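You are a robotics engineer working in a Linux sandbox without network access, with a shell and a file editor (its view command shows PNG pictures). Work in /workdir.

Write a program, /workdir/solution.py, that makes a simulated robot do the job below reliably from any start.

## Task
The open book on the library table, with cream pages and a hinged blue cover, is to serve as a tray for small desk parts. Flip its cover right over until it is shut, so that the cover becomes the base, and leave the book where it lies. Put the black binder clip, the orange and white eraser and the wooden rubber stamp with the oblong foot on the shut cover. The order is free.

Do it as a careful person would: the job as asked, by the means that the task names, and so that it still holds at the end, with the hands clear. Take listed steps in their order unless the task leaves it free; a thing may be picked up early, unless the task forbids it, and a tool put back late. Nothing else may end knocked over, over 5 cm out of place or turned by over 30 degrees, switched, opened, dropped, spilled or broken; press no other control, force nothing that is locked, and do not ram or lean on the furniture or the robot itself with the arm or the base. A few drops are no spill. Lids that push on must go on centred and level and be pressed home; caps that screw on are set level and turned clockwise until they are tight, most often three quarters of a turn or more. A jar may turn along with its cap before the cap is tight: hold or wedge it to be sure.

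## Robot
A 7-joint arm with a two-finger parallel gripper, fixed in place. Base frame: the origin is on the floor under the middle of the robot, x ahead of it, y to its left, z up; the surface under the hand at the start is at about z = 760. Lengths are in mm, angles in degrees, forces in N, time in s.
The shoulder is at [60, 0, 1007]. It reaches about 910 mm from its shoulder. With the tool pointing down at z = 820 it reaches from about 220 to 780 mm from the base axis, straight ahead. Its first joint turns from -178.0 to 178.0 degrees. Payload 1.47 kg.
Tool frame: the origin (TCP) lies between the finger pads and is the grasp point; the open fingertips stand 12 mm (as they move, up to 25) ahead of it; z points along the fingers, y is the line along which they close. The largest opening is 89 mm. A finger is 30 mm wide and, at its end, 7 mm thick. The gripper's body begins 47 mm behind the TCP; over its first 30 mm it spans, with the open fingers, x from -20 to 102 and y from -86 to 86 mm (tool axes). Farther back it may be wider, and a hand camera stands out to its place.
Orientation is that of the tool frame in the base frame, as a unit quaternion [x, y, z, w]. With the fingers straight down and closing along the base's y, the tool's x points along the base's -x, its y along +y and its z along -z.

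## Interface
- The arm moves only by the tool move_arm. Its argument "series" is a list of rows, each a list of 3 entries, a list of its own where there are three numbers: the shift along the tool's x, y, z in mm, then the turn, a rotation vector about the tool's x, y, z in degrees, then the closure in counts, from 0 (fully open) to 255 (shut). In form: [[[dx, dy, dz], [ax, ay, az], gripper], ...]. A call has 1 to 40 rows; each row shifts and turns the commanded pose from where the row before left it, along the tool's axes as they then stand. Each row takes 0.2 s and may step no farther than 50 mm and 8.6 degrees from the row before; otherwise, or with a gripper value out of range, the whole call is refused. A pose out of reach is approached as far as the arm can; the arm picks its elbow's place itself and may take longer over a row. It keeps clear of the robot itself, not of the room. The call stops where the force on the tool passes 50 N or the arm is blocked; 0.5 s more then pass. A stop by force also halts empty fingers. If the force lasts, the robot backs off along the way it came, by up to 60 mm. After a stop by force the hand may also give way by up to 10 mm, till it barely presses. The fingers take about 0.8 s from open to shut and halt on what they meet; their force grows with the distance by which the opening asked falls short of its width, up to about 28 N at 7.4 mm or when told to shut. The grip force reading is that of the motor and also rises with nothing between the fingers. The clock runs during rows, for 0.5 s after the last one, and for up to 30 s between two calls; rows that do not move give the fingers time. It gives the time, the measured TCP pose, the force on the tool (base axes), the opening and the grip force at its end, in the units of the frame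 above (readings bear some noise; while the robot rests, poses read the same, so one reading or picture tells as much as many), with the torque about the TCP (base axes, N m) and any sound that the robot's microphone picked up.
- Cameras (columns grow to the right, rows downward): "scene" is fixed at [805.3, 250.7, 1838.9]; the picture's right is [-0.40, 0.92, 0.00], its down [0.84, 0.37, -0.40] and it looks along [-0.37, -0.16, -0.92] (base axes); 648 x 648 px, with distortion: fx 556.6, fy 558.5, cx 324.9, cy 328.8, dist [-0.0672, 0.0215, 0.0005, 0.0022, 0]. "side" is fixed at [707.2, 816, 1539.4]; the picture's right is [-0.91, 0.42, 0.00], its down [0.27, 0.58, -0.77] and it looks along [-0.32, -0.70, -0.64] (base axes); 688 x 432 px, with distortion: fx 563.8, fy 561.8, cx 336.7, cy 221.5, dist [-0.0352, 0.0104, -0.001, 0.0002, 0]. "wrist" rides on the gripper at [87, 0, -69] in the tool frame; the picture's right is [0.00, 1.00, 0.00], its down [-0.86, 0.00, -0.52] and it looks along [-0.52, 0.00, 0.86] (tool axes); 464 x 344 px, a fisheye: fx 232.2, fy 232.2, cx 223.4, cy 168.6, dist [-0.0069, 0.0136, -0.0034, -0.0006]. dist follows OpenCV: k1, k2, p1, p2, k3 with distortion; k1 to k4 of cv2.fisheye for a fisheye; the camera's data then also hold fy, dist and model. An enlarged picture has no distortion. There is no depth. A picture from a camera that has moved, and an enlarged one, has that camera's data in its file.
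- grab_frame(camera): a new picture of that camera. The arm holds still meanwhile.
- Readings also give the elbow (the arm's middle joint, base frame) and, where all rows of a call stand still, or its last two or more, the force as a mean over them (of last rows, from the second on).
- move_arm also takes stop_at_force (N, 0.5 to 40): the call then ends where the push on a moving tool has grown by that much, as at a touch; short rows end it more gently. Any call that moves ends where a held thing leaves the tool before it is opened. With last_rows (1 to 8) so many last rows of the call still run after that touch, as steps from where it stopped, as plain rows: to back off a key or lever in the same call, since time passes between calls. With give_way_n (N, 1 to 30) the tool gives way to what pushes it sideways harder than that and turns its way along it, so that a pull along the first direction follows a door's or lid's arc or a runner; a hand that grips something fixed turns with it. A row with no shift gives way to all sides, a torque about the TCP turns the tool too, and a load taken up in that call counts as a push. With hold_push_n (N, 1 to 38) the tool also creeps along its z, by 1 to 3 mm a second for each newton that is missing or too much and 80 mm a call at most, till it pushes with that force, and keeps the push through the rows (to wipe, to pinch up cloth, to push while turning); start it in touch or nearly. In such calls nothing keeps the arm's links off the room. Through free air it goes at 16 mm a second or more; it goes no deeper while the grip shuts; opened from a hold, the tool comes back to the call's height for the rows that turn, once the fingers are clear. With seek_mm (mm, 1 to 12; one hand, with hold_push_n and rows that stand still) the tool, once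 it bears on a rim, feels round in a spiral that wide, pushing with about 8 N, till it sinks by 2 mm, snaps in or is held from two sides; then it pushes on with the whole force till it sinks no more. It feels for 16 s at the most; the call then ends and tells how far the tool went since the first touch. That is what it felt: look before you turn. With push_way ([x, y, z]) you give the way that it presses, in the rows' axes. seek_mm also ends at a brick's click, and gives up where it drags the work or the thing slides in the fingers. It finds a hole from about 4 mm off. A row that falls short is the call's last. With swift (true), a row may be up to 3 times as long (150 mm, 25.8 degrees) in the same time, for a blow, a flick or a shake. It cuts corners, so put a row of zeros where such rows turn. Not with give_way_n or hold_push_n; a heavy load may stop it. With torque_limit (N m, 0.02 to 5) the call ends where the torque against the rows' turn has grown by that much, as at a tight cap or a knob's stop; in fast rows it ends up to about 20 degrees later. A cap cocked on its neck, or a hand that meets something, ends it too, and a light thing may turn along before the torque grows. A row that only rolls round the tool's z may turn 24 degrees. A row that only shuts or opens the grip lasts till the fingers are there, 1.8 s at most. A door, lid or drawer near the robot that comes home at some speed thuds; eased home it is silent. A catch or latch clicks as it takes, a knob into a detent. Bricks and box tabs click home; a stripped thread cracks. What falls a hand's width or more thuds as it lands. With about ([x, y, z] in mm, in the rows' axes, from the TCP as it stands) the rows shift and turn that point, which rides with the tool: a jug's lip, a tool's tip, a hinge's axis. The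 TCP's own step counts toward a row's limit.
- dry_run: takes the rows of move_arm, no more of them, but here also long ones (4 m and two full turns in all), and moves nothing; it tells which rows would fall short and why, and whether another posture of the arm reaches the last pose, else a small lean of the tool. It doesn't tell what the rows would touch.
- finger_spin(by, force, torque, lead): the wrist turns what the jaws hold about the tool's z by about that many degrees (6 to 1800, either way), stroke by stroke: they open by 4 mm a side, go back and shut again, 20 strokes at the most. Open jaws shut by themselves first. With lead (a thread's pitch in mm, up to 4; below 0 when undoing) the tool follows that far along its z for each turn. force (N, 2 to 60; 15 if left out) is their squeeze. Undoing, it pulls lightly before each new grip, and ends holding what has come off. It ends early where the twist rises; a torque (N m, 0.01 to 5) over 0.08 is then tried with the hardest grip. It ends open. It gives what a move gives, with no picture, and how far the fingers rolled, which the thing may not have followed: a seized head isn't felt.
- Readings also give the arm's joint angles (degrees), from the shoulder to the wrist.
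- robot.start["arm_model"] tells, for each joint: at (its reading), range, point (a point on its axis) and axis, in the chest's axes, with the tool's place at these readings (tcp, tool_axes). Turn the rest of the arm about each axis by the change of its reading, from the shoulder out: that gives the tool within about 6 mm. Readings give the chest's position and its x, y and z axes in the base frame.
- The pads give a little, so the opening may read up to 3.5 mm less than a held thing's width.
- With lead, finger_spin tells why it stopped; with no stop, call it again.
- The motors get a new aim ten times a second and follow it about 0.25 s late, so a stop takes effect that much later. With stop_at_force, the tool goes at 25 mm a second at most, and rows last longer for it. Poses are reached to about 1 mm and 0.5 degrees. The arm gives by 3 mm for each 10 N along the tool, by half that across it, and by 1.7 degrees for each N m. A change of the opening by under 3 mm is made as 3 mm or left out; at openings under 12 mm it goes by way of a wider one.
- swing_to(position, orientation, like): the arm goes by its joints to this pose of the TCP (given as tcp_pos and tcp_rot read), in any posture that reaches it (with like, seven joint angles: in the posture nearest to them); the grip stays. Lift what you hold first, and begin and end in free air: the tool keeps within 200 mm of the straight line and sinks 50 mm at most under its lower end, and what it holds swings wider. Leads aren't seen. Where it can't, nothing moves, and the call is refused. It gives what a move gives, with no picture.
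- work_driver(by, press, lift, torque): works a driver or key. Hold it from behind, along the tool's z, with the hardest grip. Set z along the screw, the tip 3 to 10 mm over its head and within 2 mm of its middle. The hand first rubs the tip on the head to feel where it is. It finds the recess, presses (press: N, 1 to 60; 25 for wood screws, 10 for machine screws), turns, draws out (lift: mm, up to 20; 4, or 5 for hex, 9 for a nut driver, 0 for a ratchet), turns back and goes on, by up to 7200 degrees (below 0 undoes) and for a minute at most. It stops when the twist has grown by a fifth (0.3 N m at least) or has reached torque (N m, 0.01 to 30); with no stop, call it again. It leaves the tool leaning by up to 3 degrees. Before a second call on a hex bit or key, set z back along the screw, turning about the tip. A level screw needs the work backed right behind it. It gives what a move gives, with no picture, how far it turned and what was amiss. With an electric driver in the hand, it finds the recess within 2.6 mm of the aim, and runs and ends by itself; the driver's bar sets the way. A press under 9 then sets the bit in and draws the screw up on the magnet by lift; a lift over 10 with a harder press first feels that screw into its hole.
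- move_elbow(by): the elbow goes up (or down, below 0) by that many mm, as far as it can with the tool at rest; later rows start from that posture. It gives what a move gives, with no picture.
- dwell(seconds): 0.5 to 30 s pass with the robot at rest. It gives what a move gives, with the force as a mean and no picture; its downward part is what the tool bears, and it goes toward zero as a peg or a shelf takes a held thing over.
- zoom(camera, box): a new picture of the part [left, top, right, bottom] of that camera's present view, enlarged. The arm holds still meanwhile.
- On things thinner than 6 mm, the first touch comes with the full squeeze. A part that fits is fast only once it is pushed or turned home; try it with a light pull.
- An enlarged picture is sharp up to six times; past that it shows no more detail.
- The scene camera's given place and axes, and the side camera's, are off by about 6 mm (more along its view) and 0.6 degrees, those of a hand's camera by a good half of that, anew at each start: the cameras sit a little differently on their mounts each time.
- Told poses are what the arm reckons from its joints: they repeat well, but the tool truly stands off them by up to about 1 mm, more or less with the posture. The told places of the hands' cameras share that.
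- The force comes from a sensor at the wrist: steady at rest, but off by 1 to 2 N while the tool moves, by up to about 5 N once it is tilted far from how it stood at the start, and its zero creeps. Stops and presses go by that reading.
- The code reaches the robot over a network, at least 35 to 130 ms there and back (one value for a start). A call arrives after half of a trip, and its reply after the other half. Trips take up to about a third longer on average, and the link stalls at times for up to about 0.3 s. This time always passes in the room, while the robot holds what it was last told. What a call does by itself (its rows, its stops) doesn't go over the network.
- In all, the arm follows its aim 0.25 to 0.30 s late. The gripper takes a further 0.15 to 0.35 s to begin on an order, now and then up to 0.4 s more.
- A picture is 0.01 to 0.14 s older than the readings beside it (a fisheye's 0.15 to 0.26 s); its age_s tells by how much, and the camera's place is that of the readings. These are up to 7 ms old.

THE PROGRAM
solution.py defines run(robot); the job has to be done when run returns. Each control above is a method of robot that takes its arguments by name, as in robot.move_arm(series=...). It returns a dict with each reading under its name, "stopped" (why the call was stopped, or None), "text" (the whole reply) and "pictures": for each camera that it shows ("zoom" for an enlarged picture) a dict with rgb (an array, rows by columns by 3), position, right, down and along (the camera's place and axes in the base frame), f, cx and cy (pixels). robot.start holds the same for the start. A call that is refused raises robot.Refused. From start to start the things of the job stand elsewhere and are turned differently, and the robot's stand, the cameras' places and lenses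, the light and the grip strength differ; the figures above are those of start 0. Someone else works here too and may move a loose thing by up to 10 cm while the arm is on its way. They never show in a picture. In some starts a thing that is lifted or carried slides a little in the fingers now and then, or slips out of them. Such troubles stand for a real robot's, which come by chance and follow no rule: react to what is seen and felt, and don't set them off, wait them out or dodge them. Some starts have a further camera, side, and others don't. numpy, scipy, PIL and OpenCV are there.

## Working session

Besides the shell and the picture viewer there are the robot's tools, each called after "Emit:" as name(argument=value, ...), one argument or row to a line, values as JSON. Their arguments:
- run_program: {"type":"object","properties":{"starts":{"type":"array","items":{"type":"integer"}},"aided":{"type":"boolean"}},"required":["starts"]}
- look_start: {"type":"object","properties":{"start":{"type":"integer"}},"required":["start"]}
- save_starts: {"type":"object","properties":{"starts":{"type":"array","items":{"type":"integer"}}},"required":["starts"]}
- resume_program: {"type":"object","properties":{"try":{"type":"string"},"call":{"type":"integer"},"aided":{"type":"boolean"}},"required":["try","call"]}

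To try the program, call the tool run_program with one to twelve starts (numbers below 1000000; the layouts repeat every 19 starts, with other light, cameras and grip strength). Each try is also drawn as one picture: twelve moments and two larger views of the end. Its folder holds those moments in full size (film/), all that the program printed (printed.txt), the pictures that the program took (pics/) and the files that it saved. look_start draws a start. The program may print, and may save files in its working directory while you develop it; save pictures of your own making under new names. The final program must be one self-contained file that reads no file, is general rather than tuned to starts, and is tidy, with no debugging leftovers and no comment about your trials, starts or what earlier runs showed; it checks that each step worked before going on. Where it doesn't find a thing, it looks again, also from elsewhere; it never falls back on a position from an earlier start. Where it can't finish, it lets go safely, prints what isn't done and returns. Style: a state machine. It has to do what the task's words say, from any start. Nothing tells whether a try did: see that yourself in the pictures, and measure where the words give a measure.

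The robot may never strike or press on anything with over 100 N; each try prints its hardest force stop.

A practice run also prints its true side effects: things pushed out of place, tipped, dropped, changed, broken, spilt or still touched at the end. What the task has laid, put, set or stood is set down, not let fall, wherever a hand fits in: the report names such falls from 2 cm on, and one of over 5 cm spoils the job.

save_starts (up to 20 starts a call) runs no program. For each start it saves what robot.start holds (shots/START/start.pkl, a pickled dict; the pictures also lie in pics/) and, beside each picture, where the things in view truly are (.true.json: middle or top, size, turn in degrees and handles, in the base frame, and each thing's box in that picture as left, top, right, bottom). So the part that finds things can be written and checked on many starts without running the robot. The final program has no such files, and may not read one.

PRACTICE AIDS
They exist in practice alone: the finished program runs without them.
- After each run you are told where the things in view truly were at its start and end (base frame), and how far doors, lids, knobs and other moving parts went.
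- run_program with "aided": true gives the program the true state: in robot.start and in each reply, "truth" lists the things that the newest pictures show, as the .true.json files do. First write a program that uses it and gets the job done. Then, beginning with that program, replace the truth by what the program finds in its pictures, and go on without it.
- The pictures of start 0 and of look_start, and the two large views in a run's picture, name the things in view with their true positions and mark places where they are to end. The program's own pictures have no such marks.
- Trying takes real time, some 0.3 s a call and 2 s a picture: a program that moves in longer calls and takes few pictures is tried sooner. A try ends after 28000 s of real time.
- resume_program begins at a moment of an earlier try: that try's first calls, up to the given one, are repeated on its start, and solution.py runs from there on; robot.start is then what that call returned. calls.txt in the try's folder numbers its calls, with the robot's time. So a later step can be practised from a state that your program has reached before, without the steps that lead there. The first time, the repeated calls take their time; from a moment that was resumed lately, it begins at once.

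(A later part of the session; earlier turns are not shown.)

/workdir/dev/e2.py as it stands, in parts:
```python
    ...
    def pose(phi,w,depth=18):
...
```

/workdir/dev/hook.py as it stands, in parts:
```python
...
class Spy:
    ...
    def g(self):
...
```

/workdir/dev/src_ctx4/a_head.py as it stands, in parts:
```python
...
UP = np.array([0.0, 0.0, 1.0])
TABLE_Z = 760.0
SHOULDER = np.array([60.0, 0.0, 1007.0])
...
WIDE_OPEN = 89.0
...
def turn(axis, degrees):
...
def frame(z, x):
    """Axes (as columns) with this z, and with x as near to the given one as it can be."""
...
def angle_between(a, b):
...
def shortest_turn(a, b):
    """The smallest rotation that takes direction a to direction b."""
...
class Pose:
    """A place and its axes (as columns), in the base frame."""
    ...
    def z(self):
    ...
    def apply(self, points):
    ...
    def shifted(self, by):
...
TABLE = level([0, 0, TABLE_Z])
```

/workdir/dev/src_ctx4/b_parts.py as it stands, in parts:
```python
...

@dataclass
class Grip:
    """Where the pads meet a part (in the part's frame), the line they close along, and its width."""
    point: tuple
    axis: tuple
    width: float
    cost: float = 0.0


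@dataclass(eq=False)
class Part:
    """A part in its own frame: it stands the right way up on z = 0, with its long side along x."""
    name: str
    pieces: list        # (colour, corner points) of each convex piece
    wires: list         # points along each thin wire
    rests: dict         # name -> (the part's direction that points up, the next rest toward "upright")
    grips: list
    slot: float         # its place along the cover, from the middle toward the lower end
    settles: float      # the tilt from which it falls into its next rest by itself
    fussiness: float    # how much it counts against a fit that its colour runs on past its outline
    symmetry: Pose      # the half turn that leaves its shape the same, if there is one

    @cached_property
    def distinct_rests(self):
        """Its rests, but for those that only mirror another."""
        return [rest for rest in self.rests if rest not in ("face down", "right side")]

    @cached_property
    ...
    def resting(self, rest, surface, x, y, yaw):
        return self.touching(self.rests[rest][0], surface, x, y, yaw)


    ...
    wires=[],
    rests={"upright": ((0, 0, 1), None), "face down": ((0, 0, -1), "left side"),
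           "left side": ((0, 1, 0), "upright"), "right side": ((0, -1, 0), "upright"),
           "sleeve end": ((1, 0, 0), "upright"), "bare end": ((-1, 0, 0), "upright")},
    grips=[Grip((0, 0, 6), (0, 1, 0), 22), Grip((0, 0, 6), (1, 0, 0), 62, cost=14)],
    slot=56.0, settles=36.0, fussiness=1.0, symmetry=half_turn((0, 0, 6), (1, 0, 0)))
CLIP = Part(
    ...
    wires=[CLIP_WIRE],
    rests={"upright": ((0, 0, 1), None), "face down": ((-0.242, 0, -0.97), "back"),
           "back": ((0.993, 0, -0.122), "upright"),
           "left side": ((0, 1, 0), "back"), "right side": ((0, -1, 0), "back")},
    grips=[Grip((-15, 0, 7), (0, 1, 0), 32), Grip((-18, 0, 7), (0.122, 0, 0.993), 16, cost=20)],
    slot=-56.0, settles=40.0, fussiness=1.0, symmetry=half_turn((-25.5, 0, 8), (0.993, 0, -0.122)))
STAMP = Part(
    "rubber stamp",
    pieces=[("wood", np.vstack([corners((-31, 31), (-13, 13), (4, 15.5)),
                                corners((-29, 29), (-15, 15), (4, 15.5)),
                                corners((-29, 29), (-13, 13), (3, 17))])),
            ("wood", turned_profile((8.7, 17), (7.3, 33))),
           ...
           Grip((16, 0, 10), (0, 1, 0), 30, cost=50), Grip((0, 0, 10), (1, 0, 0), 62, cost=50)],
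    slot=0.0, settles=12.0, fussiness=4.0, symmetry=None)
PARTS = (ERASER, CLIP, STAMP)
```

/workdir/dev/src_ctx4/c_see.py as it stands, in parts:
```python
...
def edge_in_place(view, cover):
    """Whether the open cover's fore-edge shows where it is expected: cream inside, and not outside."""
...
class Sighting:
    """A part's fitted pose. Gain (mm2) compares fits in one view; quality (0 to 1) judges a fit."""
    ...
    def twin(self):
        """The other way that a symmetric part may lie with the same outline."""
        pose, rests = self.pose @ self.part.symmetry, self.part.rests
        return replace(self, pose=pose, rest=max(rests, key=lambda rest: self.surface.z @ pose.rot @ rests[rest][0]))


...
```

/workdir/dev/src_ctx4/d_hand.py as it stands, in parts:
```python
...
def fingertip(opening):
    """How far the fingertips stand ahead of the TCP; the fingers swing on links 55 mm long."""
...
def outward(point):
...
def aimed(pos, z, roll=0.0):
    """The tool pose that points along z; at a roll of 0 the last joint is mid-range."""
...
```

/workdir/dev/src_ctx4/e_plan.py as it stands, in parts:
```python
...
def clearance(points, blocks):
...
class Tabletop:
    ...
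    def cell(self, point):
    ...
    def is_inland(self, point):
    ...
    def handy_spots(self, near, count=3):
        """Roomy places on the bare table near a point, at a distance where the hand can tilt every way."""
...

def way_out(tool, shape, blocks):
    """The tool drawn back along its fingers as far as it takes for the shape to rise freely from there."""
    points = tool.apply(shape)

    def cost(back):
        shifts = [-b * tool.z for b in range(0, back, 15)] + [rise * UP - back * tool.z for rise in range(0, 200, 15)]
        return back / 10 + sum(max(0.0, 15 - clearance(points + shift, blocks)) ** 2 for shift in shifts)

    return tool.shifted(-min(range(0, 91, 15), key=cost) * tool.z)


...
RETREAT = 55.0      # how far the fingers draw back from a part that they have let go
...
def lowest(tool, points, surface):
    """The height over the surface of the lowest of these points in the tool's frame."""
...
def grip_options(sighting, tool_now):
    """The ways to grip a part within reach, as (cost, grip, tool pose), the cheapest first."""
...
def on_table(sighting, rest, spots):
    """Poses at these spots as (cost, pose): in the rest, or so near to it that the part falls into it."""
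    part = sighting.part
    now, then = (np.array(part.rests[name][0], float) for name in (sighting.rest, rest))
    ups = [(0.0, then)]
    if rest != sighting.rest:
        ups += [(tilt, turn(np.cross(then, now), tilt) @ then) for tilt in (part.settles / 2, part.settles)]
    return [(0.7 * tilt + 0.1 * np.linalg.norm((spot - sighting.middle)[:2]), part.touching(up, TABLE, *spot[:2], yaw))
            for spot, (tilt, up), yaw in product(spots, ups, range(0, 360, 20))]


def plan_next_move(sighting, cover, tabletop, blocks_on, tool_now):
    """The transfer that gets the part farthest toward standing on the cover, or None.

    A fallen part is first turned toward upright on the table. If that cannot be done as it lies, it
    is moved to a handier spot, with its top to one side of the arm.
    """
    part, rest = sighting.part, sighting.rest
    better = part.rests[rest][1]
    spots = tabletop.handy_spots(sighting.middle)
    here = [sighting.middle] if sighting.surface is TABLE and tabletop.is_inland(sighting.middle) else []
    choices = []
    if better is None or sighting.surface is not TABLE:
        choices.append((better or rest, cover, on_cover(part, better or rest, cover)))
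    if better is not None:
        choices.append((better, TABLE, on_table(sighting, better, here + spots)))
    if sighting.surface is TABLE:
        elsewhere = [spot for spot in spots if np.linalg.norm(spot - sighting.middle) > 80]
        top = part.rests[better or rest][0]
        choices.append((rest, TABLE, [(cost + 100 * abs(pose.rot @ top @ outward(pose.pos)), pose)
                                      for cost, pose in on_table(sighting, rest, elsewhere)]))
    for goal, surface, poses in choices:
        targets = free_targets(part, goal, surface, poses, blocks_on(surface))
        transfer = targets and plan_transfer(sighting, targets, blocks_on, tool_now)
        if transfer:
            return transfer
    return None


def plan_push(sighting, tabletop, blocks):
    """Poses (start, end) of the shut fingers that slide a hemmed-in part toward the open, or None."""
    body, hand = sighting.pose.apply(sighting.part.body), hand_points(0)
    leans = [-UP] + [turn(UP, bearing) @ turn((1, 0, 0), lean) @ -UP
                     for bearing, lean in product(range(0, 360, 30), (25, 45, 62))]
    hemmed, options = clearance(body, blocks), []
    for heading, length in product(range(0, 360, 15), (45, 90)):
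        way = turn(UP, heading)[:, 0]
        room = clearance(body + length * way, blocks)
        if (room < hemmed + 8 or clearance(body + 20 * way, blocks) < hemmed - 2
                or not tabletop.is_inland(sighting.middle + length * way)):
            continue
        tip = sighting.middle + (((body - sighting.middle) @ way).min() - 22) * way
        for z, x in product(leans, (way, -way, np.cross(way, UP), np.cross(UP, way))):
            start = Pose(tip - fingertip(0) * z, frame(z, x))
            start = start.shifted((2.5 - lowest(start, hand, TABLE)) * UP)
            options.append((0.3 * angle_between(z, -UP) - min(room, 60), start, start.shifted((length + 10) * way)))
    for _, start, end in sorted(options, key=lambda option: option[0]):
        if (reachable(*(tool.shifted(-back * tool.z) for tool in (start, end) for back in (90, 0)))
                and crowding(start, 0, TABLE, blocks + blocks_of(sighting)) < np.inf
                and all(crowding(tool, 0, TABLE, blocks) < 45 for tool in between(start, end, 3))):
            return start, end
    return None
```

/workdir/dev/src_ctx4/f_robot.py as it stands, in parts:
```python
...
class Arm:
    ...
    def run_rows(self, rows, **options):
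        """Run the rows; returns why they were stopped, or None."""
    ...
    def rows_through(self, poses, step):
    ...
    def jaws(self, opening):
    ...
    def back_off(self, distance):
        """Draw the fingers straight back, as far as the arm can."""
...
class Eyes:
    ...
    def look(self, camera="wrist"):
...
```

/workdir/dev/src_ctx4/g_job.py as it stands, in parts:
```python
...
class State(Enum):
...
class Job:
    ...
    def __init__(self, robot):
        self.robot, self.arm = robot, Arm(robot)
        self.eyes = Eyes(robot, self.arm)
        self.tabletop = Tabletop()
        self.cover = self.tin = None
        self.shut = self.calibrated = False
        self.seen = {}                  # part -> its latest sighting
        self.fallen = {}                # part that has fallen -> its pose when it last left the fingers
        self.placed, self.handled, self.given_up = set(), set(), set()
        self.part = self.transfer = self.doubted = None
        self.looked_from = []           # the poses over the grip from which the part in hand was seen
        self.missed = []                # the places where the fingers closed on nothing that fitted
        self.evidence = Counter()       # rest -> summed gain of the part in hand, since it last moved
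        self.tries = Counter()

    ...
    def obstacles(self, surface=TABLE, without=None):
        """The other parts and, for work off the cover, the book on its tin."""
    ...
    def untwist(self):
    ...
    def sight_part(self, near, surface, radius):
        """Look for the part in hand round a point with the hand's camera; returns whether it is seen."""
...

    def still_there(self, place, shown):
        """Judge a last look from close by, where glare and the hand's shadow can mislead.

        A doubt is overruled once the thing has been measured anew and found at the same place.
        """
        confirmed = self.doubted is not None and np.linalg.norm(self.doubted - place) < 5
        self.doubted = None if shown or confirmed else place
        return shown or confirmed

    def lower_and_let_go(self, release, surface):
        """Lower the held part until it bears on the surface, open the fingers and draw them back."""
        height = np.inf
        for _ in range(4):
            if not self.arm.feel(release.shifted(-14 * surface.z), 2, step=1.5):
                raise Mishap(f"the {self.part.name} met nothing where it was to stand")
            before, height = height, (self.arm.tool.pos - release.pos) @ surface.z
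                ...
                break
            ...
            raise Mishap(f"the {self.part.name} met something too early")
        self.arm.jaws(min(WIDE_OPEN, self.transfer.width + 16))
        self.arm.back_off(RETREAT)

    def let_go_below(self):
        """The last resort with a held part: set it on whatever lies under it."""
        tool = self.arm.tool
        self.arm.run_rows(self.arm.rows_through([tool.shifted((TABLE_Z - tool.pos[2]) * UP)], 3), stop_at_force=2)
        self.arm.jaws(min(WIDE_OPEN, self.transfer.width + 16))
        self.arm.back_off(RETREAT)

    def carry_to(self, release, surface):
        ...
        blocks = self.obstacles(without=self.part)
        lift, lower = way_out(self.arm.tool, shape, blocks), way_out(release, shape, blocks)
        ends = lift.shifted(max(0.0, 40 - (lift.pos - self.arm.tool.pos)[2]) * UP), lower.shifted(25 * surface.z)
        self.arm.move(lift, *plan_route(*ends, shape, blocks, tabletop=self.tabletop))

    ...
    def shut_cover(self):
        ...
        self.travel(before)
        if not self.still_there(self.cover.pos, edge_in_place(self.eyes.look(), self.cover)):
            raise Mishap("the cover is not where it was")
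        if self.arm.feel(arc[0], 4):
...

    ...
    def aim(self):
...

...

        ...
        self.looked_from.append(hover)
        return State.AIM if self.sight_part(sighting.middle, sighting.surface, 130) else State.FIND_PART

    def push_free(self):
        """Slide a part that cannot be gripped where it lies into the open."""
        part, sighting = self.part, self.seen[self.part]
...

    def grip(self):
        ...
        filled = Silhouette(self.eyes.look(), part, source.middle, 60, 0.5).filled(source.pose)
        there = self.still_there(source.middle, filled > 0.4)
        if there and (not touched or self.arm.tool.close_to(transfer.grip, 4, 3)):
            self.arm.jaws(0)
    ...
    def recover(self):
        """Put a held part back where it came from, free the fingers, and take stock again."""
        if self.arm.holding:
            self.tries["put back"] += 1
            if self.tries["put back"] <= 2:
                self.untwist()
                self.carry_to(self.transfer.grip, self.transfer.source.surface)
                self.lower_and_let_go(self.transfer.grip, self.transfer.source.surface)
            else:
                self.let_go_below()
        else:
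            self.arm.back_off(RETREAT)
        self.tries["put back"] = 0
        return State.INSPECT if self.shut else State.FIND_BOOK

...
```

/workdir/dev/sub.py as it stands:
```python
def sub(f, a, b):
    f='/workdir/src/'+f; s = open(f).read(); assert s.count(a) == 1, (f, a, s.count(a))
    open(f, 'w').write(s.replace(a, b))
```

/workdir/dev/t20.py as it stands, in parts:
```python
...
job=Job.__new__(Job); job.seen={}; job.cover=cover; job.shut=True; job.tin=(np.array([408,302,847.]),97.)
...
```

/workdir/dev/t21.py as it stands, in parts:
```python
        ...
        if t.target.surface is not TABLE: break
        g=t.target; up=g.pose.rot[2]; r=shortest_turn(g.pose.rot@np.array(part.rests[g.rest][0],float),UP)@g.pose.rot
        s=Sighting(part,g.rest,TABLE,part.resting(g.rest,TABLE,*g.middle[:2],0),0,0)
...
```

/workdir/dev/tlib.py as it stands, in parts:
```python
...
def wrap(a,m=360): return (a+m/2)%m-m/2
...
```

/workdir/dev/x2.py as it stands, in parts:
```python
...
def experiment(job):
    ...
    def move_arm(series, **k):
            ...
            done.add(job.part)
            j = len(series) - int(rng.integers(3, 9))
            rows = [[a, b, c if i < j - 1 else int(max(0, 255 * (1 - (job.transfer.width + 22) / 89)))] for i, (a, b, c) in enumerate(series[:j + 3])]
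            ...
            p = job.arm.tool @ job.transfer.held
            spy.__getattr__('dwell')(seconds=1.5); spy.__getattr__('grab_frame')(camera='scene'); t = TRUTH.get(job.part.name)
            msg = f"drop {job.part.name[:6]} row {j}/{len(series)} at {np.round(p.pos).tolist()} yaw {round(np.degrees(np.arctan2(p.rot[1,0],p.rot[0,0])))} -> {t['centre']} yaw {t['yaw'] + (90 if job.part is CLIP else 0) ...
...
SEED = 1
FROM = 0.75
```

```bash
cd /workdir/dev && python - <<'E'
from sub import sub
# ---- rests with their own slack
sub('b_parts.py','''@dataclass(eq=False)
class Part:''','''@dataclass
class Rest:
    """A way for a part to lie: its direction that then points up, and the next rest toward upright.

    Let go within the slack (degrees) of that next rest, the part settles into it by itself.
    """
    up: tuple
    then: str = None
    slack: float = 0.0


@dataclass(eq=False)
class Part:''')
sub('b_parts.py','''    rests: dict         # name -> (the part's direction that points up, the next rest toward "upright")
''','''    rests: dict         # name -> Rest
''')
sub('b_parts.py','''    settles: float      # the tilt from which it falls into its next rest by itself
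''','')
sub('b_parts.py','self.rests[rest][0], surface','self.rests[rest].up, surface')
sub('b_parts.py','''    rests={"upright": ((0, 0, 1), None), "face down": ((0, 0, -1), "left side"),
           "left side": ((0, 1, 0), "upright"), "right side": ((0, -1, 0), "upright"),
           "sleeve end": ((1, 0, 0), "upright"), "bare end": ((-1, 0, 0), "upright")},''',
'''    rests={"upright": Rest((0, 0, 1)), "face down": Rest((0, 0, -1), "left side", 14),
           "left side": Rest((0, 1, 0), "upright", 36), "right side": Rest((0, -1, 0), "upright", 36),
           "sleeve end": Rest((1, 0, 0), "upright", 36), "bare end": Rest((-1, 0, 0), "upright", 36)},''')
sub('b_parts.py','slot=56.0, settles=36.0, ','slot=56.0, ')
sub('b_parts.py','''    rests={"upright": ((0, 0, 1), None), "face down": ((-0.242, 0, -0.97), "back"),
           "back": ((0.993, 0, -0.122), "upright"),
           "left side": ((0, 1, 0), "back"), "right side": ((0, -1, 0), "back")},''',
'''    rests={"upright": Rest((0, 0, 1)), "face down": Rest((-0.242, 0, -0.97), "back", 18),
           "back": Rest((0.993, 0, -0.122), "upright", 36),
           "left side": Rest((0, 1, 0), "back", 36), "right side": Rest((0, -1, 0), "back", 36)},''')
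sub('b_parts.py','slot=-56.0, settles=40.0, ','slot=-56.0, ')
sub('b_parts.py','''    rests={"upright": ((0, 0, 1), None),
           "label up": ((0, 1, 0.02), "upright"), "label down": ((0, -1, 0.02), "upright"),
           "short side": ((0.954, 0, -0.3), "upright")},''',
'''    rests={"upright": Rest((0, 0, 1)), "short side": Rest((0.954, 0, -0.3), "upright", 18),
           "label up": Rest((0, 1, 0.02), "upright", 12), "label down": Rest((0, -1, 0.02), "upright", 12)},''')
sub('b_parts.py','slot=0.0, settles=12.0, ','slot=0.0, ')
sub('c_see.py','@ rests[rest][0]))','@ rests[rest].up))')
sub('e_plan.py','''    now, then = (np.array(part.rests[name][0], float) for name in (sighting.rest, rest))
    ups = [(0.0, then)]
    if rest != sighting.rest:
        ups += [(tilt, turn(np.cross(then, now), tilt) @ then) for tilt in (part.settles / 2, part.settles)]
''','''    now, then = part.rests[sighting.rest], part.rests[rest]
    ups = [(0.0, then.up)]
    if then is not now:
        ups += [(tilt, turn(np.cross(then.up, now.up), tilt) @ then.up) for tilt in (now.slack / 2, now.slack)]
''')
sub('e_plan.py','part.rests[rest][1]','part.rests[rest].then')
sub('e_plan.py','part.rests[better or rest][0]','part.rests[better or rest].up')
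# ---- way out sideways
sub('e_plan.py','''def way_out(tool, shape, blocks):
    """The tool drawn back along its fingers as far as it takes for the shape to rise freely from there."""
    points = tool.apply(shape)

    def cost(back):
        shifts = [-b * tool.z for b in range(0, back, 15)] + [rise * UP - back * tool.z for rise in range(0, 200, 15)]
        return back / 10 + sum(max(0.0, 15 - clearance(points + shift, blocks)) ** 2 for shift in shifts)

    return tool.shifted(-min(range(0, 91, 15), key=cost) * tool.z)
''','''def way_out(tool, shape, blocks, sidestep=False):
    """The tool drawn back along its fingers, or to one side, until the shape can rise freely from there."""
    ways = [(length / 10, -tool.z, length) for length in range(0, 91, 15)]
    if sidestep:
        ways += [(200 + length, turn(UP, heading) @ (1, 0, 0.1), length)
                 for length, heading in product((30, 60), range(0, 360, 30))]
    points, best, best_cost = tool.apply(shape), None, np.inf
    for cost, way, length in ways:
        if cost >= best_cost:
            break
        shifts = [k * way for k in range(0, length, 15)] + [length * way + rise * UP for rise in range(0, 200, 15)]
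        cost += sum(max(0.0, 15 - clearance(points + shift, blocks)) ** 2 for shift in shifts)
        if cost < best_cost:
            best, best_cost = tool.shifted(length * way), cost
    return best
''')
sub('g_job.py','''        lift, lower = way_out(self.arm.tool, shape, blocks), way_out(release, shape, blocks)
''','''        lift, lower = way_out(self.arm.tool, shape, blocks, sidestep=True), way_out(release, shape, blocks)
''')
# ---- doubts, one per check
sub('g_job.py','''        self.part = self.transfer = self.doubted = None
''','''        self.part = self.transfer = None
        self.doubts = {}                # state -> the place at which its last look left a doubt
''')
sub('g_job.py','''    def still_there(self, place, shown):
        """Judge a last look from close by, where glare and the hand's shadow can mislead.

        A doubt is overruled once the thing has been measured anew and found at the same place.
        """
        confirmed = self.doubted is not None and np.linalg.norm(self.doubted - place) < 5
        self.doubted = None if shown or confirmed else place
        return shown or confirmed
''','''    def overrule(self, state, place):
        """Judge a look from close by that did not show the thing; glare and the hand's shadow can mislead.

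        Such a doubt is overruled once the thing has been measured anew and found at the same place.
        """
        before, self.doubts[state] = self.doubts.get(state, np.inf), place
        return np.linalg.norm(place - before) < 5
''')
sub('g_job.py','''        if not self.still_there(self.cover.pos, edge_in_place(self.eyes.look(), self.cover)):
''','''        if not (edge_in_place(self.eyes.look(), self.cover) or self.overrule(State.SHUT_COVER, self.cover.pos)):
''')
sub('g_job.py','''        there = self.still_there(source.middle, filled > 0.4)
''','''        there = filled > 0.4 or self.overrule(State.GRIP, source.middle)
''')
sub('g_job.py','''        return State.AIM if self.sight_part(sighting.middle, sighting.surface, 130) else State.FIND_PART
''','''        if self.sight_part(sighting.middle, sighting.surface, 130):
            return State.AIM
        return State.GRIP if self.overrule(State.AIM, sighting.middle) else State.FIND_PART
''')
# ---- set aside instead of putting back
sub('g_job.py','''        self.arm.jaws(min(WIDE_OPEN, self.transfer.width + 16))
        self.arm.back_off(RETREAT)

    def let_go_below(self):
        """The last resort with a held part: set it on whatever lies under it."""
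        tool = self.arm.tool
        self.arm.run_rows(self.arm.rows_through([tool.shifted((TABLE_Z - tool.pos[2]) * UP)], 3), stop_at_force=2)
        self.arm.jaws(min(WIDE_OPEN, self.transfer.width + 16))
        self.arm.back_off(RETREAT)
''','''        self.let_go()

    def let_go_below(self):
        """Set the held part on whatever lies under it."""
        for _ in range(4):
            tool = self.arm.tool
            self.arm.run_rows(self.arm.rows_through([tool.shifted((TABLE_Z - tool.pos[2]) * UP)], 2), stop_at_force=2)
            if tool.pos[2] - self.arm.tool.pos[2] < 2.5:
                break
        self.let_go()

    def let_go(self):
        self.arm.jaws(min(WIDE_OPEN, self.transfer.width + 16))
        self.arm.back_off(RETREAT)
''')
sub('g_job.py','''        """Lower the held part until it bears on the surface, open the fingers and draw them back."""''',
'''        """Lower the held part until it bears on the surface, and leave it there."""''')
sub('g_job.py','''        """Put a held part back where it came from, free the fingers, and take stock again."""
        if self.arm.holding:
            self.tries["put back"] += 1
            if self.tries["put back"] <= 2:
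                self.untwist()
                self.carry_to(self.transfer.grip, self.transfer.source.surface)
                self.lower_and_let_go(self.transfer.grip, self.transfer.source.surface)
            else:
                self.let_go_below()
        else:
            self.arm.back_off(RETREAT)
        self.tries["put back"] = 0
''','''        """Set a held part aside on the bare table, free the fingers, and take stock again."""
        if self.arm.holding:
            self.tries["set aside"] += 1
            spots = self.tabletop.handy_spots(self.arm.tool.pos)
            if spots and self.tries["set aside"] <= 2:
                blocks, grip = self.obstacles(without=self.part), self.transfer.grip
                spot = max(spots, key=lambda spot: clearance([spot], blocks))
                rot = shortest_turn(outward(grip.pos), outward(spot)) @ grip.rot
                self.untwist()
                self.carry_to(Pose(spot + 70 * UP, rot), TABLE)
            self.let_go_below()
            self.seen.pop(self.part, None)
        else:
            self.arm.back_off(RETREAT)
        self.tries["set aside"] = 0
''')
E
sed -i 's/part.rests\[g.rest\]\[0\]/part.rests[g.rest].up/' t21.py; cat x1.py x3.py; (python t21.py 1 60 > /tmp/a.txt &  python t21.py 2 60 > /tmp/b.txt; wait); cat /tmp/a.txt /tmp/b.txt
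```

```text
# experiment: lay each part down in a fallen rest first (table or cover), then let the job right it
def experiment(job):
    global plan_next_move
    rng = np.random.default_rng(int(abs(job.arm.tool.pos.sum() * 10)))
    real = plan_next_move; done = set(); choice = {}
    for p in PARTS:
        rests = {ERASER: ['left side', 'left side', 'sleeve end', 'right side'], CLIP: ['back'], STAMP: ['label up', 'label down', 'short side']}[p]
        choice[p] = (rests[rng.integers(len(rests))], rng.random() < ON_COVER)
    print({p.name: c for p, c in choice.items()})
    def fake(sighting, cover, tabletop, blocks_on, tool):
        p = sighting.part
        if p in done: return real(sighting, cover, tabletop, blocks_on, tool)
        rest, on = choice[p]; keep = p.settles; p.settles = min(keep, 24)
        poses = on_table(sighting, rest, [sighting.middle] + tabletop.handy_spots(sighting.middle))
        p.settles = keep
        if on:
            poses = [(c, cover @ level([0, p.slot * 0.6 * -np.sign(cover.rot[2, 1]), 0] - TABLE.pos - sighting.middle * (1, 1, 0)) @ q) for c, q in poses[:54]]
        s = cover if on else TABLE
        t = free_targets(p, rest, s, poses, blocks_on(s))
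        t = t and plan_transfer(sighting, t, blocks_on, tool)
        if t: return t
        print('cannot lay', p.name); done.add(p); return real(sighting, cover, tabletop, blocks_on, tool)
    plan_next_move = fake
    sd = Job.set_down
    def set_down(self):
        done.add(self.part); return sd(self)
    Job.set_down = set_down
    job.run()
ON_COVER = 1.0


# experiment: blind fixed cameras for book and parts, and mishaps while holding
def experiment(job):
    global find_cover, spot_part
    fc, sp = find_cover, spot_part
    fixed = lambda v: v.eye[2] > 1450
    find_cover = lambda v, *a: None if fixed(v) else fc(v, *a)
    spot_part = lambda v, *a, **k: [] if fixed(v) else sp(v, *a, **k)
    left = {ERASER: 1, CLIP: 3, STAMP: 0}; real = Job.lower_and_let_go
    def lower(self, release, surface):
        if left[self.part]:
            left[self.part] -= 1; raise Mishap('injected')
        return real(self, release, surface)
    Job.lower_and_let_go = lower
    job.run()
rubber stamp [ 830. -106.  760.] -18 [np.str_('label up'), 'NONE']
rubber stamp [842. -72. 760.] 172 [np.str_('label up'), 'NONE']
[(('bind', 2), 6), (('bind', 3), 7), (('bind', 4), 2), (('eras', 2), 11), (('eras', 3), 2), (('eras', 4), 2), (('rubb', 'FAIL'), 2), (('rubb', 2), 19), (('rubb', 3), 9)]
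rubber stamp [772. 336. 760.] -163 [np.str_('label down'), 'NONE']
rubber stamp [813. -24. 760.] 77 [np.str_('short side'), 'NONE']
rubber stamp [714. 406. 760.] -53 [np.str_('short side'), 'NONE']
rubber stamp [ 828. -129.  760.] 155 [np.str_('label up'), 'NONE']
[(('bind', 2), 3), (('bind', 3), 11), (('bind', 4), 1), (('eras', 2), 13), (('eras', 3), 2), (('rubb', 'FAIL'), 4), (('rubb', 2), 14), (('rubb', 3), 12)]
```

```bash
cd /workdir/dev && cat t20.py | head -20; cat > t22.py <<'E'
from t20 import *
for p,yaw,rest in [((830,-106),-18,'label up'),((842,-72),172,'label up'),((772,336),-163,'label down'),((813,-24),77,'short side'),((714,406),-53,'short side'),((828,-129),155,'label up')]:
    best=min(range(0,360),key=lambda y:abs(wrap(np.degrees(np.arctan2(*STAMP.resting(rest,TABLE,*p,y).rot[1::-1,0]))-yaw)))
    s=Sighting(STAMP,rest,TABLE,STAMP.resting(rest,TABLE,*p,best),0,0)
    o=grip_options(s,aimed(np.array([600,0,1000.]),-UP))
    blocks=job.obstacles(without=STAMP)
    t=time.time(); pu=plan_push(s,tt,blocks)
    print(p,rest,'axis.out',round(s.pose.z@outward(s.middle),2),len(o),'options',[(round(c),g.width,round(angle_between(t.z,-UP))) for c,g,t in o[:4]], 'push', pu and ((pu[1].pos-pu[0].pos).round(),round(angle_between(pu[0].z,-UP))),round(time.time()-t,1))
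E
python t22.py
```

```text
from tlib import *
L=load('/workdir/runs/022_start64/log.pkl')
sc=[l for l in L if l[0]=='scene'][:4]; tt=Tabletop()
for l in sc: tt.update(View(l[1],table_colour(l[1]['rgb'])))
T=TR([l for l in L if l[0]=='inspect zoom'][0][2]); cover=cover_truth(T)
job=Job.__new__(Job); job.seen={}; job.cover=cover; job.shut=True; job.tin=(np.array([408,302,847.]),97.)
tool=aimed(np.array([550,100,950.]),-UP)
def plan(s): return plan_next_move(s,cover,tt,lambda su: job.obstacles(su,without=s.part),tool)
if __name__=='__main__':
  for rest in ('label up','short side'):
    for yaw in range(0,360,45):
        s=Sighting(STAMP,rest,TABLE,STAMP.resting(rest,TABLE,610,115,yaw),0,0); t0=time.time(); t=plan(s)
        b=lambda p: round(angle_between(p.z,outward(p.pos)))
        print(rest,yaw,'knob from out',b(s.pose), t and (t.width,round(angle_between(t.grip.z,-UP)),t.target.rest,t.target.middle.round(),b(t.target.pose)),round(time.time()-t0,1))
(830, -106) label up axis.out -0.18 0 options [] push (array([55.,  0.,  0.]), 25) 0.3
(842, -72) label up axis.out 0.05 0 options [] push (array([55.,  0.,  0.]), 25) 0.2
(772, 336) label down axis.out -0.14 0 options [] push (array([55.,  0.,  0.]), 25) 0.2
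(813, -24) short side axis.out 0.18 0 options [] push (array([55.,  0.,  0.]), 25) 0.2
(714, 406) short side axis.out 0.09 0 options [] push (array([55.,  0.,  0.]), 25) 0.2
(828, -129) label up axis.out 0.27 0 options [] push (array([55.,  0.,  0.]), 25) 0.2
```

```bash
cd /workdir/dev && python - <<'E'
from sub import sub
sub('e_plan.py','''    """Poses (start, end) of the shut fingers that slide a hemmed-in part toward the open, or None."""
''','''    """Poses (start, end) of the shut fingers that slide a part into the open or nearer the arm, or None."""
''')
sub('e_plan.py','''    hemmed, options = clearance(body, blocks), []
    for heading, length in product(range(0, 360, 15), (45, 90)):
        way = turn(UP, heading)[:, 0]
        room = clearance(body + length * way, blocks)
        if (room < hemmed + 8 or clearance(body + 20 * way, blocks) < hemmed - 2
                or not tabletop.is_inland(sighting.middle + length * way)):
            continue
''','''
    def ease(shift):
        distance = np.linalg.norm((sighting.middle + shift - SHOULDER)[:2])
        return min(clearance(body + shift, blocks), 60) - 0.3 * max(0.0, distance - 620)

    options = []
    for heading, length in product(range(0, 360, 15), (45, 90)):
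        way = turn(UP, heading)[:, 0]
        goal, gain = sighting.middle + length * way, ease(length * way) - ease(0)
        if gain < 8 or ease(20 * way) < ease(0) - 2 or not tabletop.is_inland(goal):
            continue
        gain += 0.4 * min(tabletop.room[tabletop.cell(goal)], 50)
''')
sub('e_plan.py','''angle_between(z, -UP) - min(room, 60), start''','''angle_between(z, -UP) - gain, start''')
sub('g_job.py','''"""Slide a part that cannot be gripped where it lies into the open."""''','''"""Slide a part that cannot be gripped where it lies to where it may be."""''')
E
python t22.py; sed -n 1,40p t19.py
```

```text
(830, -106) label up axis.out -0.18 0 options [] push (array([-26.,  97.,   0.]), 25) 0.3
(842, -72) label up axis.out 0.05 0 options [] push None 0.2
(772, 336) label down axis.out -0.14 0 options [] push (array([   0., -100.,    0.]), 25) 0.2
(813, -24) short side axis.out 0.18 0 options [] push (array([-71.,  71.,   0.]), 25) 0.2
(714, 406) short side axis.out 0.09 0 options [] push (array([   0., -100.,    0.]), 25) 0.2
(828, -129) label up axis.out 0.27 0 options [] push (array([-26.,  97.,   0.]), 25) 0.2
from tlib import *
# planner coverage + route safety: random rests/places on the table near the tin
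rng=np.random.default_rng(int(sys.argv[1])); N=int(sys.argv[2]); GAP=float(sys.argv[3])
L=load('/workdir/runs/022_start64/log.pkl')
sc=[l for l in L if l[0]=='scene'][:4]; tt=Tabletop()
for l in sc: tt.update(View(l[1],table_colour(l[1]['rgb'])))
T=TR([l for l in L if l[0]=='inspect zoom'][0][2]); cover=cover_truth(T)
job=Job.__new__(Job); job.seen={}; job.cover=cover; job.shut=True; job.tin=(np.array([408,302,847.]),97.)
tool=aimed(np.array([550,100,950.]),-UP); blocks=job.obstacles()
def plan(s): return plan_next_move(s,cover,tt,lambda su: job.obstacles(su,without=s.part),tool)
def worst(route,shape):
    return min(clearance(t.apply(shape),blocks) for a,b in zip(route,route[1:]) for t in between(a,b,int(np.linalg.norm(a.pos-b.pos)/5+a.degrees_from(b)/2)+1))
class A: pass
res=Counter(); W=[]; TT=[]
for n in range(N):
    part=PARTS[n%3]; rest=rng.choice({ERASER:['upright']*2+['left side'],CLIP:['upright']*2+['back'],STAMP:['upright','label up','label down','short side']}[part])
    while True:
        a=np.radians(rng.uniform(-75,25)); r=rng.uniform(100,200); p=job.tin[0]+r*np.array([np.cos(a),np.sin(a),0])
        pose=part.resting(rest,TABLE,p[0],p[1],rng.uniform(0,360)); g=clearance(pose.apply(part.body),blocks)
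        if 0<g<GAP: break
    s=Sighting(part,rest,TABLE,pose,0,0); t0=time.time(); t=plan(s); kind='grip'
    if t:
        job.arm=A(); job.arm.tool=t.grip; job.transfer=t; job.part=part; out=[]; job.arm.move=lambda *r: out.extend(r); job.tabletop=tt
        job.carry_to(t.release,t.target.surface); shape=np.vstack([hand_points(t.width),t.held.apply(part.body)])
        w=worst([t.grip]+out,hand_points(t.width)); w2=worst(out[1:],shape); r=plan_route(tool,t.hover,hand_points(t.opening),blocks,35.); w3=worst([tool]+r,hand_points(t.opening))
        W.append((round(w),round(w2),round(w3),round(max(map(overreach,out+r)))))
    else:
        kind='push' if plan_push(s,tt,blocks) else 'NONE'
    TT.append(time.time()-t0); res[part.name[:4],kind]+=1
    if kind=='NONE': print(part.name,rest,s.middle.round(),round(g),round(yaw_of(s)))
print(sorted(res.items())); W=np.array(W); print('worst',np.sort(W[:,:3],0)[:5].T.tolist(),'over',np.sort(W[:,3])[-4:],'time',np.percentile(TT,[50,90,100]).round(1))
```

```bash
cd /workdir/dev && python - <<'E'
from sub import sub
sub('e_plan.py','''        tip = sighting.middle + (((body - sighting.middle) @ way).min() - 22) * way
        for z, x in product(leans, (way, -way, np.cross(way, UP), np.cross(UP, way))):
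            start = Pose(tip - fingertip(0) * z, frame(z, x))
            start = start.shifted((2.5 - lowest(start, hand, TABLE)) * UP)
            options.append((0.3 * angle_between(z, -UP) - gain, start, start.shifted((length + 10) * way)))
''','''        behind = sighting.middle + ((body - sighting.middle) @ way).min() * way
        for z, x, run_up in product(leans, (way, -way, np.cross(way, UP), np.cross(UP, way)), (22, 42)):
            start = Pose(behind - run_up * way - fingertip(0) * z, frame(z, x))
            start = start.shifted((2.5 - lowest(start, hand, TABLE)) * UP)
            cost = 0.3 * angle_between(z, -UP) + 0.2 * run_up - gain
            options.append((cost, start, start.shifted((length + run_up - 12) * way)))
''')
E
python t22.py; (python t19.py 1 45 25 > /tmp/a.txt &  python t19.py 2 45 12 > /tmp/b.txt; wait); cat /tmp/a.txt /tmp/b.txt
```

```text
(830, -106) label up axis.out -0.18 0 options [] push (array([-26.,  97.,   0.]), 25) 0.4
(842, -72) label up axis.out 0.05 0 options [] push None 0.5
(772, 336) label down axis.out -0.14 0 options [] push (array([   0., -100.,    0.]), 25) 0.4
(813, -24) short side axis.out 0.18 0 options [] push (array([-120.,    0.,    0.]), 25) 0.3
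(714, 406) short side axis.out 0.09 0 options [] push (array([   0., -100.,    0.]), 25) 0.4
(828, -129) label up axis.out 0.27 0 options [] push (array([-26.,  97.,   0.]), 25) 0.4
binder clip upright [546. 338. 768.] 16 -148
eraser upright [529. 306. 766.] 0 -61
rubber stamp label down [536. 333. 776.] 1 8
binder clip back [499. 243. 785.] 3 154
binder clip back [542. 322. 785.] 21 160
[(('bind', 'NONE'), 3), (('bind', 'grip'), 7), (('bind', 'push'), 5), (('eras', 'NONE'), 1), (('eras', 'grip'), 9), (('eras', 'push'), 5), (('rubb', 'NONE'), 1), (('rubb', 'grip'), 13), (('rubb', 'push'), 1)]
worst [[-2, 1, 3, 3, 4], [10, 11, 12, 13, 14], [9, 11, 19, 21, 22]] over [ 0  2 29 32] time [0.8 3.5 4.2]
eraser upright [530. 337. 766.] 5 -103
eraser left side [537. 334. 771.] 2 33
rubber stamp upright [550. 367. 799.] 3 71
eraser upright [524. 320. 766.] 5 -89
binder clip back [519. 350. 785.] 4 -88
eraser upright [533. 345. 766.] 1 56
rubber stamp short side [535. 319. 783.] 11 85
binder clip upright [530. 305. 768.] 8 -109
[(('bind', 'NONE'), 2), (('bind', 'grip'), 5), (('bind', 'push'), 8), (('eras', 'NONE'), 4), (('eras', 'grip'), 7), (('eras', 'push'), 4), (('rubb', 'NONE'), 2), (('rubb', 'grip'), 11), (('rubb', 'push'), 2)]
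worst [[-2, -2, 0, 0, 2], [10, 12, 14, 14, 14], [23, 28, 30, 31, 31]] over [ 4 10 22 28] time [1.3 3.6 4.1]
```

```bash
cd /workdir/dev && python - <<'E'
from sub import sub
sub('e_plan.py','(22, 42)):','(22, 40, 58)):')
s=open('x2.py').read()
s=s.replace("j = len(series) - int(rng.integers(3, 9))","j = len(series) - int(rng.integers(3, 9)) if LATE else int(rng.integers(3, len(series) - 2))").replace("FROM = 0.75","LATE = True")
s=s.replace("t = TRUTH.get(job.part.name)","t = TRUTH.get(job.part.name)")
open('x2.py','w').write(s)
E
python t22.py; cd /workdir; dev/build.sh dev/hook.py dev/x2.py
```

```text
(830, -106) label up axis.out -0.18 0 options [] push (array([-26.,  97.,   0.]), 25) 0.6
(842, -72) label up axis.out 0.05 0 options [] push None 0.7
(772, 336) label down axis.out -0.14 0 options [] push (array([   0., -100.,    0.]), 25) 0.6
(813, -24) short side axis.out 0.18 0 options [] push (array([-114.,  -31.,    0.]), 25) 0.5
(714, 406) short side axis.out 0.09 0 options [] push (array([   0., -100.,    0.]), 25) 0.5
(828, -129) label up axis.out 0.27 0 options [] push (array([-26.,  97.,   0.]), 25) 0.5
1750 solution.py
```

Emit:
run_program(
  starts=[61,62,64,65],
  aided=true,
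)

```text
start 61: the program ran to its end; ended at 301 s after 179 calls; force stops 0; side effects: binder clip was dropped, not set down; binder clip was let fall 14 cm into its place; picture: runs/025_start61/film.png
truly, at the start (base frame, mm): book cover middle [354.0, 410.0, 883.0], turned to 185.0 degrees (shut 0.0, open 185.0); binder clip middle [660.0, 148.0, 768.0], turned -168.0 degrees; eraser middle [671.0, -49.0, 766.0], turned -98.0 degrees; rubber stamp middle [816.0, -1.0, 799.0], turned 6.0 degrees
truly, at the end (base frame, mm): book cover middle [451.0, 314.0, 882.0], turned to -0.0 degrees (shut 0.0, open 185.0); binder clip middle [523.0, 329.0, 768.0], turned 10.0 degrees; eraser middle [491.0, 356.0, 878.0], turned 134.0 degrees; rubber stamp middle [459.0, 319.0, 921.0], turned -46.0 degrees; book middle [446.0, 315.0, 869.0], turned -46.0 degrees; lid middle [408.0, 302.0, 847.0], turned -45.0 degrees; biscuit tin middle [408.0, 302.0, 802.0], turned -45.0 degrees
truly, parts that move: book cover turns from 0 (shut) to 185 (open) degrees: 185 at the start, -0 to 185 on the way, -0 at the end; kitchen scale tare button slides from 0 (shut) to 2 (open) mm: -0 at the start, -0 to -0 on the way, -0 at the end; kettle switch turns from 0 (shut) to 14 (open) degrees: 0 at the start, 0 to 0 on the way, 0 at the end
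drop eraser row 27/33 at [537.0, 329.0, 885.0] yaw 146 -> [577.0, 303.0, 766.0] yaw 164.0 tilt 0
CARRY: the part slipped out of the fingers
drop binder row 25/33 at [460.0, 282.0, 906.0] yaw 157 -> [523.0, 329.0, 768.0] yaw 100.0 tilt 0
CARRY: the part slipped out of the fingers
drop rubber row 11/19 at [586.0, 253.0, 879.0] yaw 149 -> [632.0, 323.0, 776.0] yaw 26.0 tilt 89
CARRY: the part slipped out of the fingers
Not done: the binder clip is not upright on the cover
pr fb ca sh in fp ai ai gr ca re in fp ai ai gr ca se in fp ai ai gr ca re in fp in fp ai ai gr ca re in fp ai ai gr ca se fp ai ai gr ca se in

start 62: the program ran to its end; ended at 286 s after 178 calls; force stops 0; side effects: none; picture: runs/025_start62/film.png
truly, at the start (base frame, mm): book cover middle [354.0, 410.0, 883.0], turned to 185.0 degrees (shut 0.0, open 185.0); binder clip middle [568.0, -36.0, 768.0], turned -38.0 degrees; eraser middle [662.0, 46.0, 766.0], turned 142.0 degrees; rubber stamp middle [870.0, -92.0, 799.0], turned 1.0 degrees
truly, at the end (base frame, mm): book cover middle [451.0, 314.0, 882.0], turned to -0.0 degrees (shut 0.0, open 185.0); binder clip middle [469.0, 267.0, 892.0], turned -127.0 degrees; eraser middle [490.0, 356.0, 878.0], turned 134.0 degrees; rubber stamp middle [468.0, 327.0, 919.0], turned 131.0 degrees; book middle [446.0, 315.0, 869.0], turned -46.0 degrees; lid middle [408.0, 302.0, 847.0], turned -45.0 degrees; biscuit tin middle [408.0, 302.0, 802.0], turned -45.0 degrees; index card middle [764.0, 170.0, 761.0], turned -49.0 degrees
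truly, parts that move: book cover turns from 0 (shut) to 185 (open) degrees: 185 at the start, -0 to 185 on the way, -0 at the end; left table drawer slides from 0 (shut) to 281 (open) mm: 0 at the start, 0 to 0 on the way, 0 at the end; kitchen scale tare button slides from 0 (shut) to 2 (open) mm: -0 at the start, -0 to -0 on the way, -0 at the end; kettle switch turns from 0 (shut) to 14 (open) degrees: 0 at the start, 0 to 0 on the way, 0 at the end
drop eraser row 7/15 at [588.0, 252.0, 876.0] yaw 137 -> [618.0, 202.0, 766.0] yaw 137.0 tilt 0
CARRY: the part slipped out of the fingers
drop binder row 19/22 at [417.0, 278.0, 916.0] yaw -46 -> [469.0, 267.0, 892.0] yaw -37.0 tilt 12
CARRY: the part slipped out of the fingers
drop rubber row 17/23 at [559.0, 316.0, 898.0] yaw 142 -> [745.0, 331.0, 782.0] yaw -160.0 tilt 108
CARRY: the part slipped out of the fingers
Done: the book is shut, with all three parts on it.
pr fb ca sh in fp ai ai gr ca re in fp ai ai gr ca se in fp ai ai gr ca re in fp ai ai gr ca re in fp ai ai gr ca se fp ai ai gr ca se fp ai ai gr ca se in

start 64: the program ran to its end; ended at 516 s after 294 calls; force stops 0; side effects: none; picture: runs/025_start64/film.png
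truly, at the start (base frame, mm): book cover middle [354.0, 410.0, 883.0], turned to 185.0 degrees (shut 0.0, open 185.0); binder clip middle [508.0, 40.0, 768.0], turned -174.0 degrees; eraser middle [806.0, 7.0, 766.0], turned 87.0 degrees; rubber stamp middle [706.0, -139.0, 799.0], turned -103.0 degrees; book middle [446.0, 316.0, 870.0], turned -45.0 degrees; lid middle [408.0, 302.0, 848.0], turned -45.0 degrees
truly, at the end (base frame, mm): book cover middle [451.0, 314.0, 882.0], turned to -0.0 degrees (shut 0.0, open 185.0); binder clip middle [413.0, 277.0, 902.0], turned 46.0 degrees; eraser middle [492.0, 356.0, 878.0], turned -46.0 degrees; rubber stamp middle [460.0, 320.0, 921.0], turned -43.0 degrees; book middle [447.0, 315.0, 869.0], turned -46.0 degrees; lid middle [408.0, 302.0, 847.0], turned -45.0 degrees; biscuit tin middle [408.0, 302.0, 802.0], turned -45.0 degrees
truly, parts that move: book cover turns from 0 (shut) to 185 (open) degrees: 185 at the start, -0 to 185 on the way, -0 at the end; kitchen scale tare button slides from 0 (shut) to 2 (open) mm: -0 at the start, -0 to -0 on the way, -0 at the end; kettle switch turns from 0 (shut) to 14 (open) degrees: 0 at the start, 0 to 0 on the way, 0 at the end; kettle lid turns from 0 (shut) to 82 (open) degrees: -0 at the start, -0 to -0 on the way, -0 at the end
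drop eraser row 14/20 at [548.0, 294.0, 889.0] yaw 126 -> [586.0, 243.0, 766.0] yaw -170.0 tilt 180
CARRY: the part slipped out of the fingers
GRIP: the eraser was not between the fingers
GRIP: the arm fell short of its goal
drop binder row 29/33 at [427.0, 276.0, 917.0] yaw 139 -> [457.0, 260.0, 895.0] yaw 159.0 tilt 12
CARRY: the part slipped out of the fingers
drop rubber row 16/22 at [544.0, 272.0, 903.0] yaw 125 -> [556.0, 320.0, 782.0] yaw 119.0 tilt 108
CARRY: the part slipped out of the fingers
GRIP: the rubber stamp was not between the fingers
Done: the book is shut, with all three parts on it.
pr fb ca sh in fp ai ai gr ca re in fp ai ai gr re in fp ai ai gr ca se fp ai ai gr ca se fp ai ai gr ca se fp ai ai gr ca se in fp ai ai gr ca re in fp ai ai fp ai fp ai gr ca se in fp ai ai gr ca re in fp ai ai gr ca se fp ai ai gr fp ai ai gr ca se fp ai ai gr ca se in

start 65: the program ran to its end; ended at 338 s after 192 calls; force stops 0; side effects: binder clip was dropped, not set down; eraser was dropped, not set down; stamp was dropped, not set down; picture: runs/025_start65/film.png
truly, at the start (base frame, mm): book cover middle [319.0, 446.0, 883.0], turned to 185.0 degrees (shut 0.0, open 185.0); binder clip middle [705.0, -6.0, 768.0], turned -41.0 degrees; eraser middle [582.0, 270.0, 766.0], turned -112.0 degrees; rubber stamp middle [586.0, -81.0, 799.0], turned 128.0 degrees
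truly, at the end (base frame, mm): book cover middle [416.0, 350.0, 882.0], turned to -0.0 degrees (shut 0.0, open 185.0); binder clip middle [380.0, 312.0, 901.0], turned -134.0 degrees; eraser middle [456.0, 390.0, 878.0], turned 135.0 degrees; rubber stamp middle [420.0, 357.0, 921.0], turned -42.0 degrees; book middle [411.0, 351.0, 869.0], turned -45.0 degrees; lid middle [373.0, 337.0, 847.0], turned -45.0 degrees; biscuit tin middle [373.0, 337.0, 802.0], turned -45.0 degrees
truly, parts that move: book cover turns from 0 (shut) to 185 (open) degrees: 185 at the start, -0 to 185 on the way, -0 at the end; kitchen scale tare button slides from 0 (shut) to 2 (open) mm: -0 at the start, -0 to -0 on the way, -0 at the end; kettle switch turns from 0 (shut) to 14 (open) degrees: 0 at the start, 0 to 0 on the way, 0 at the end; desk lamp switch slides from 0 (shut) to 2 (open) mm: -0 at the start, -0 to -0 on the way, -0 at the end
GRIP: the eraser was not between the fingers
drop eraser row 9/17 at [487.0, 340.0, 897.0] yaw -69 -> [560.0, 346.0, 766.0] yaw 174.0 tilt 0
CARRY: the part slipped out of the fingers
drop binder row 15/20 at [450.0, 301.0, 913.0] yaw -36 -> [557.0, 269.0, 768.0] yaw -20.0 tilt 0
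CARRY: the part slipped out of the fingers
drop rubber row 17/20 at [422.0, 352.0, 910.0] yaw 134 -> [563.0, 353.0, 776.0] yaw 150.0 tilt 89
CARRY: the part slipped out of the fingers
Done: the book is shut, with all three parts on it.
pr fb ca sh in fp ai ai gr fp ai ai gr ca re in fp ai ai gr ca se in fp ai ai gr ca re in fp ai ai gr ca se in fp ai ai gr ca re in fp ai ai pu fp ai ai gr ca se fp ai ai gr ca se in
```

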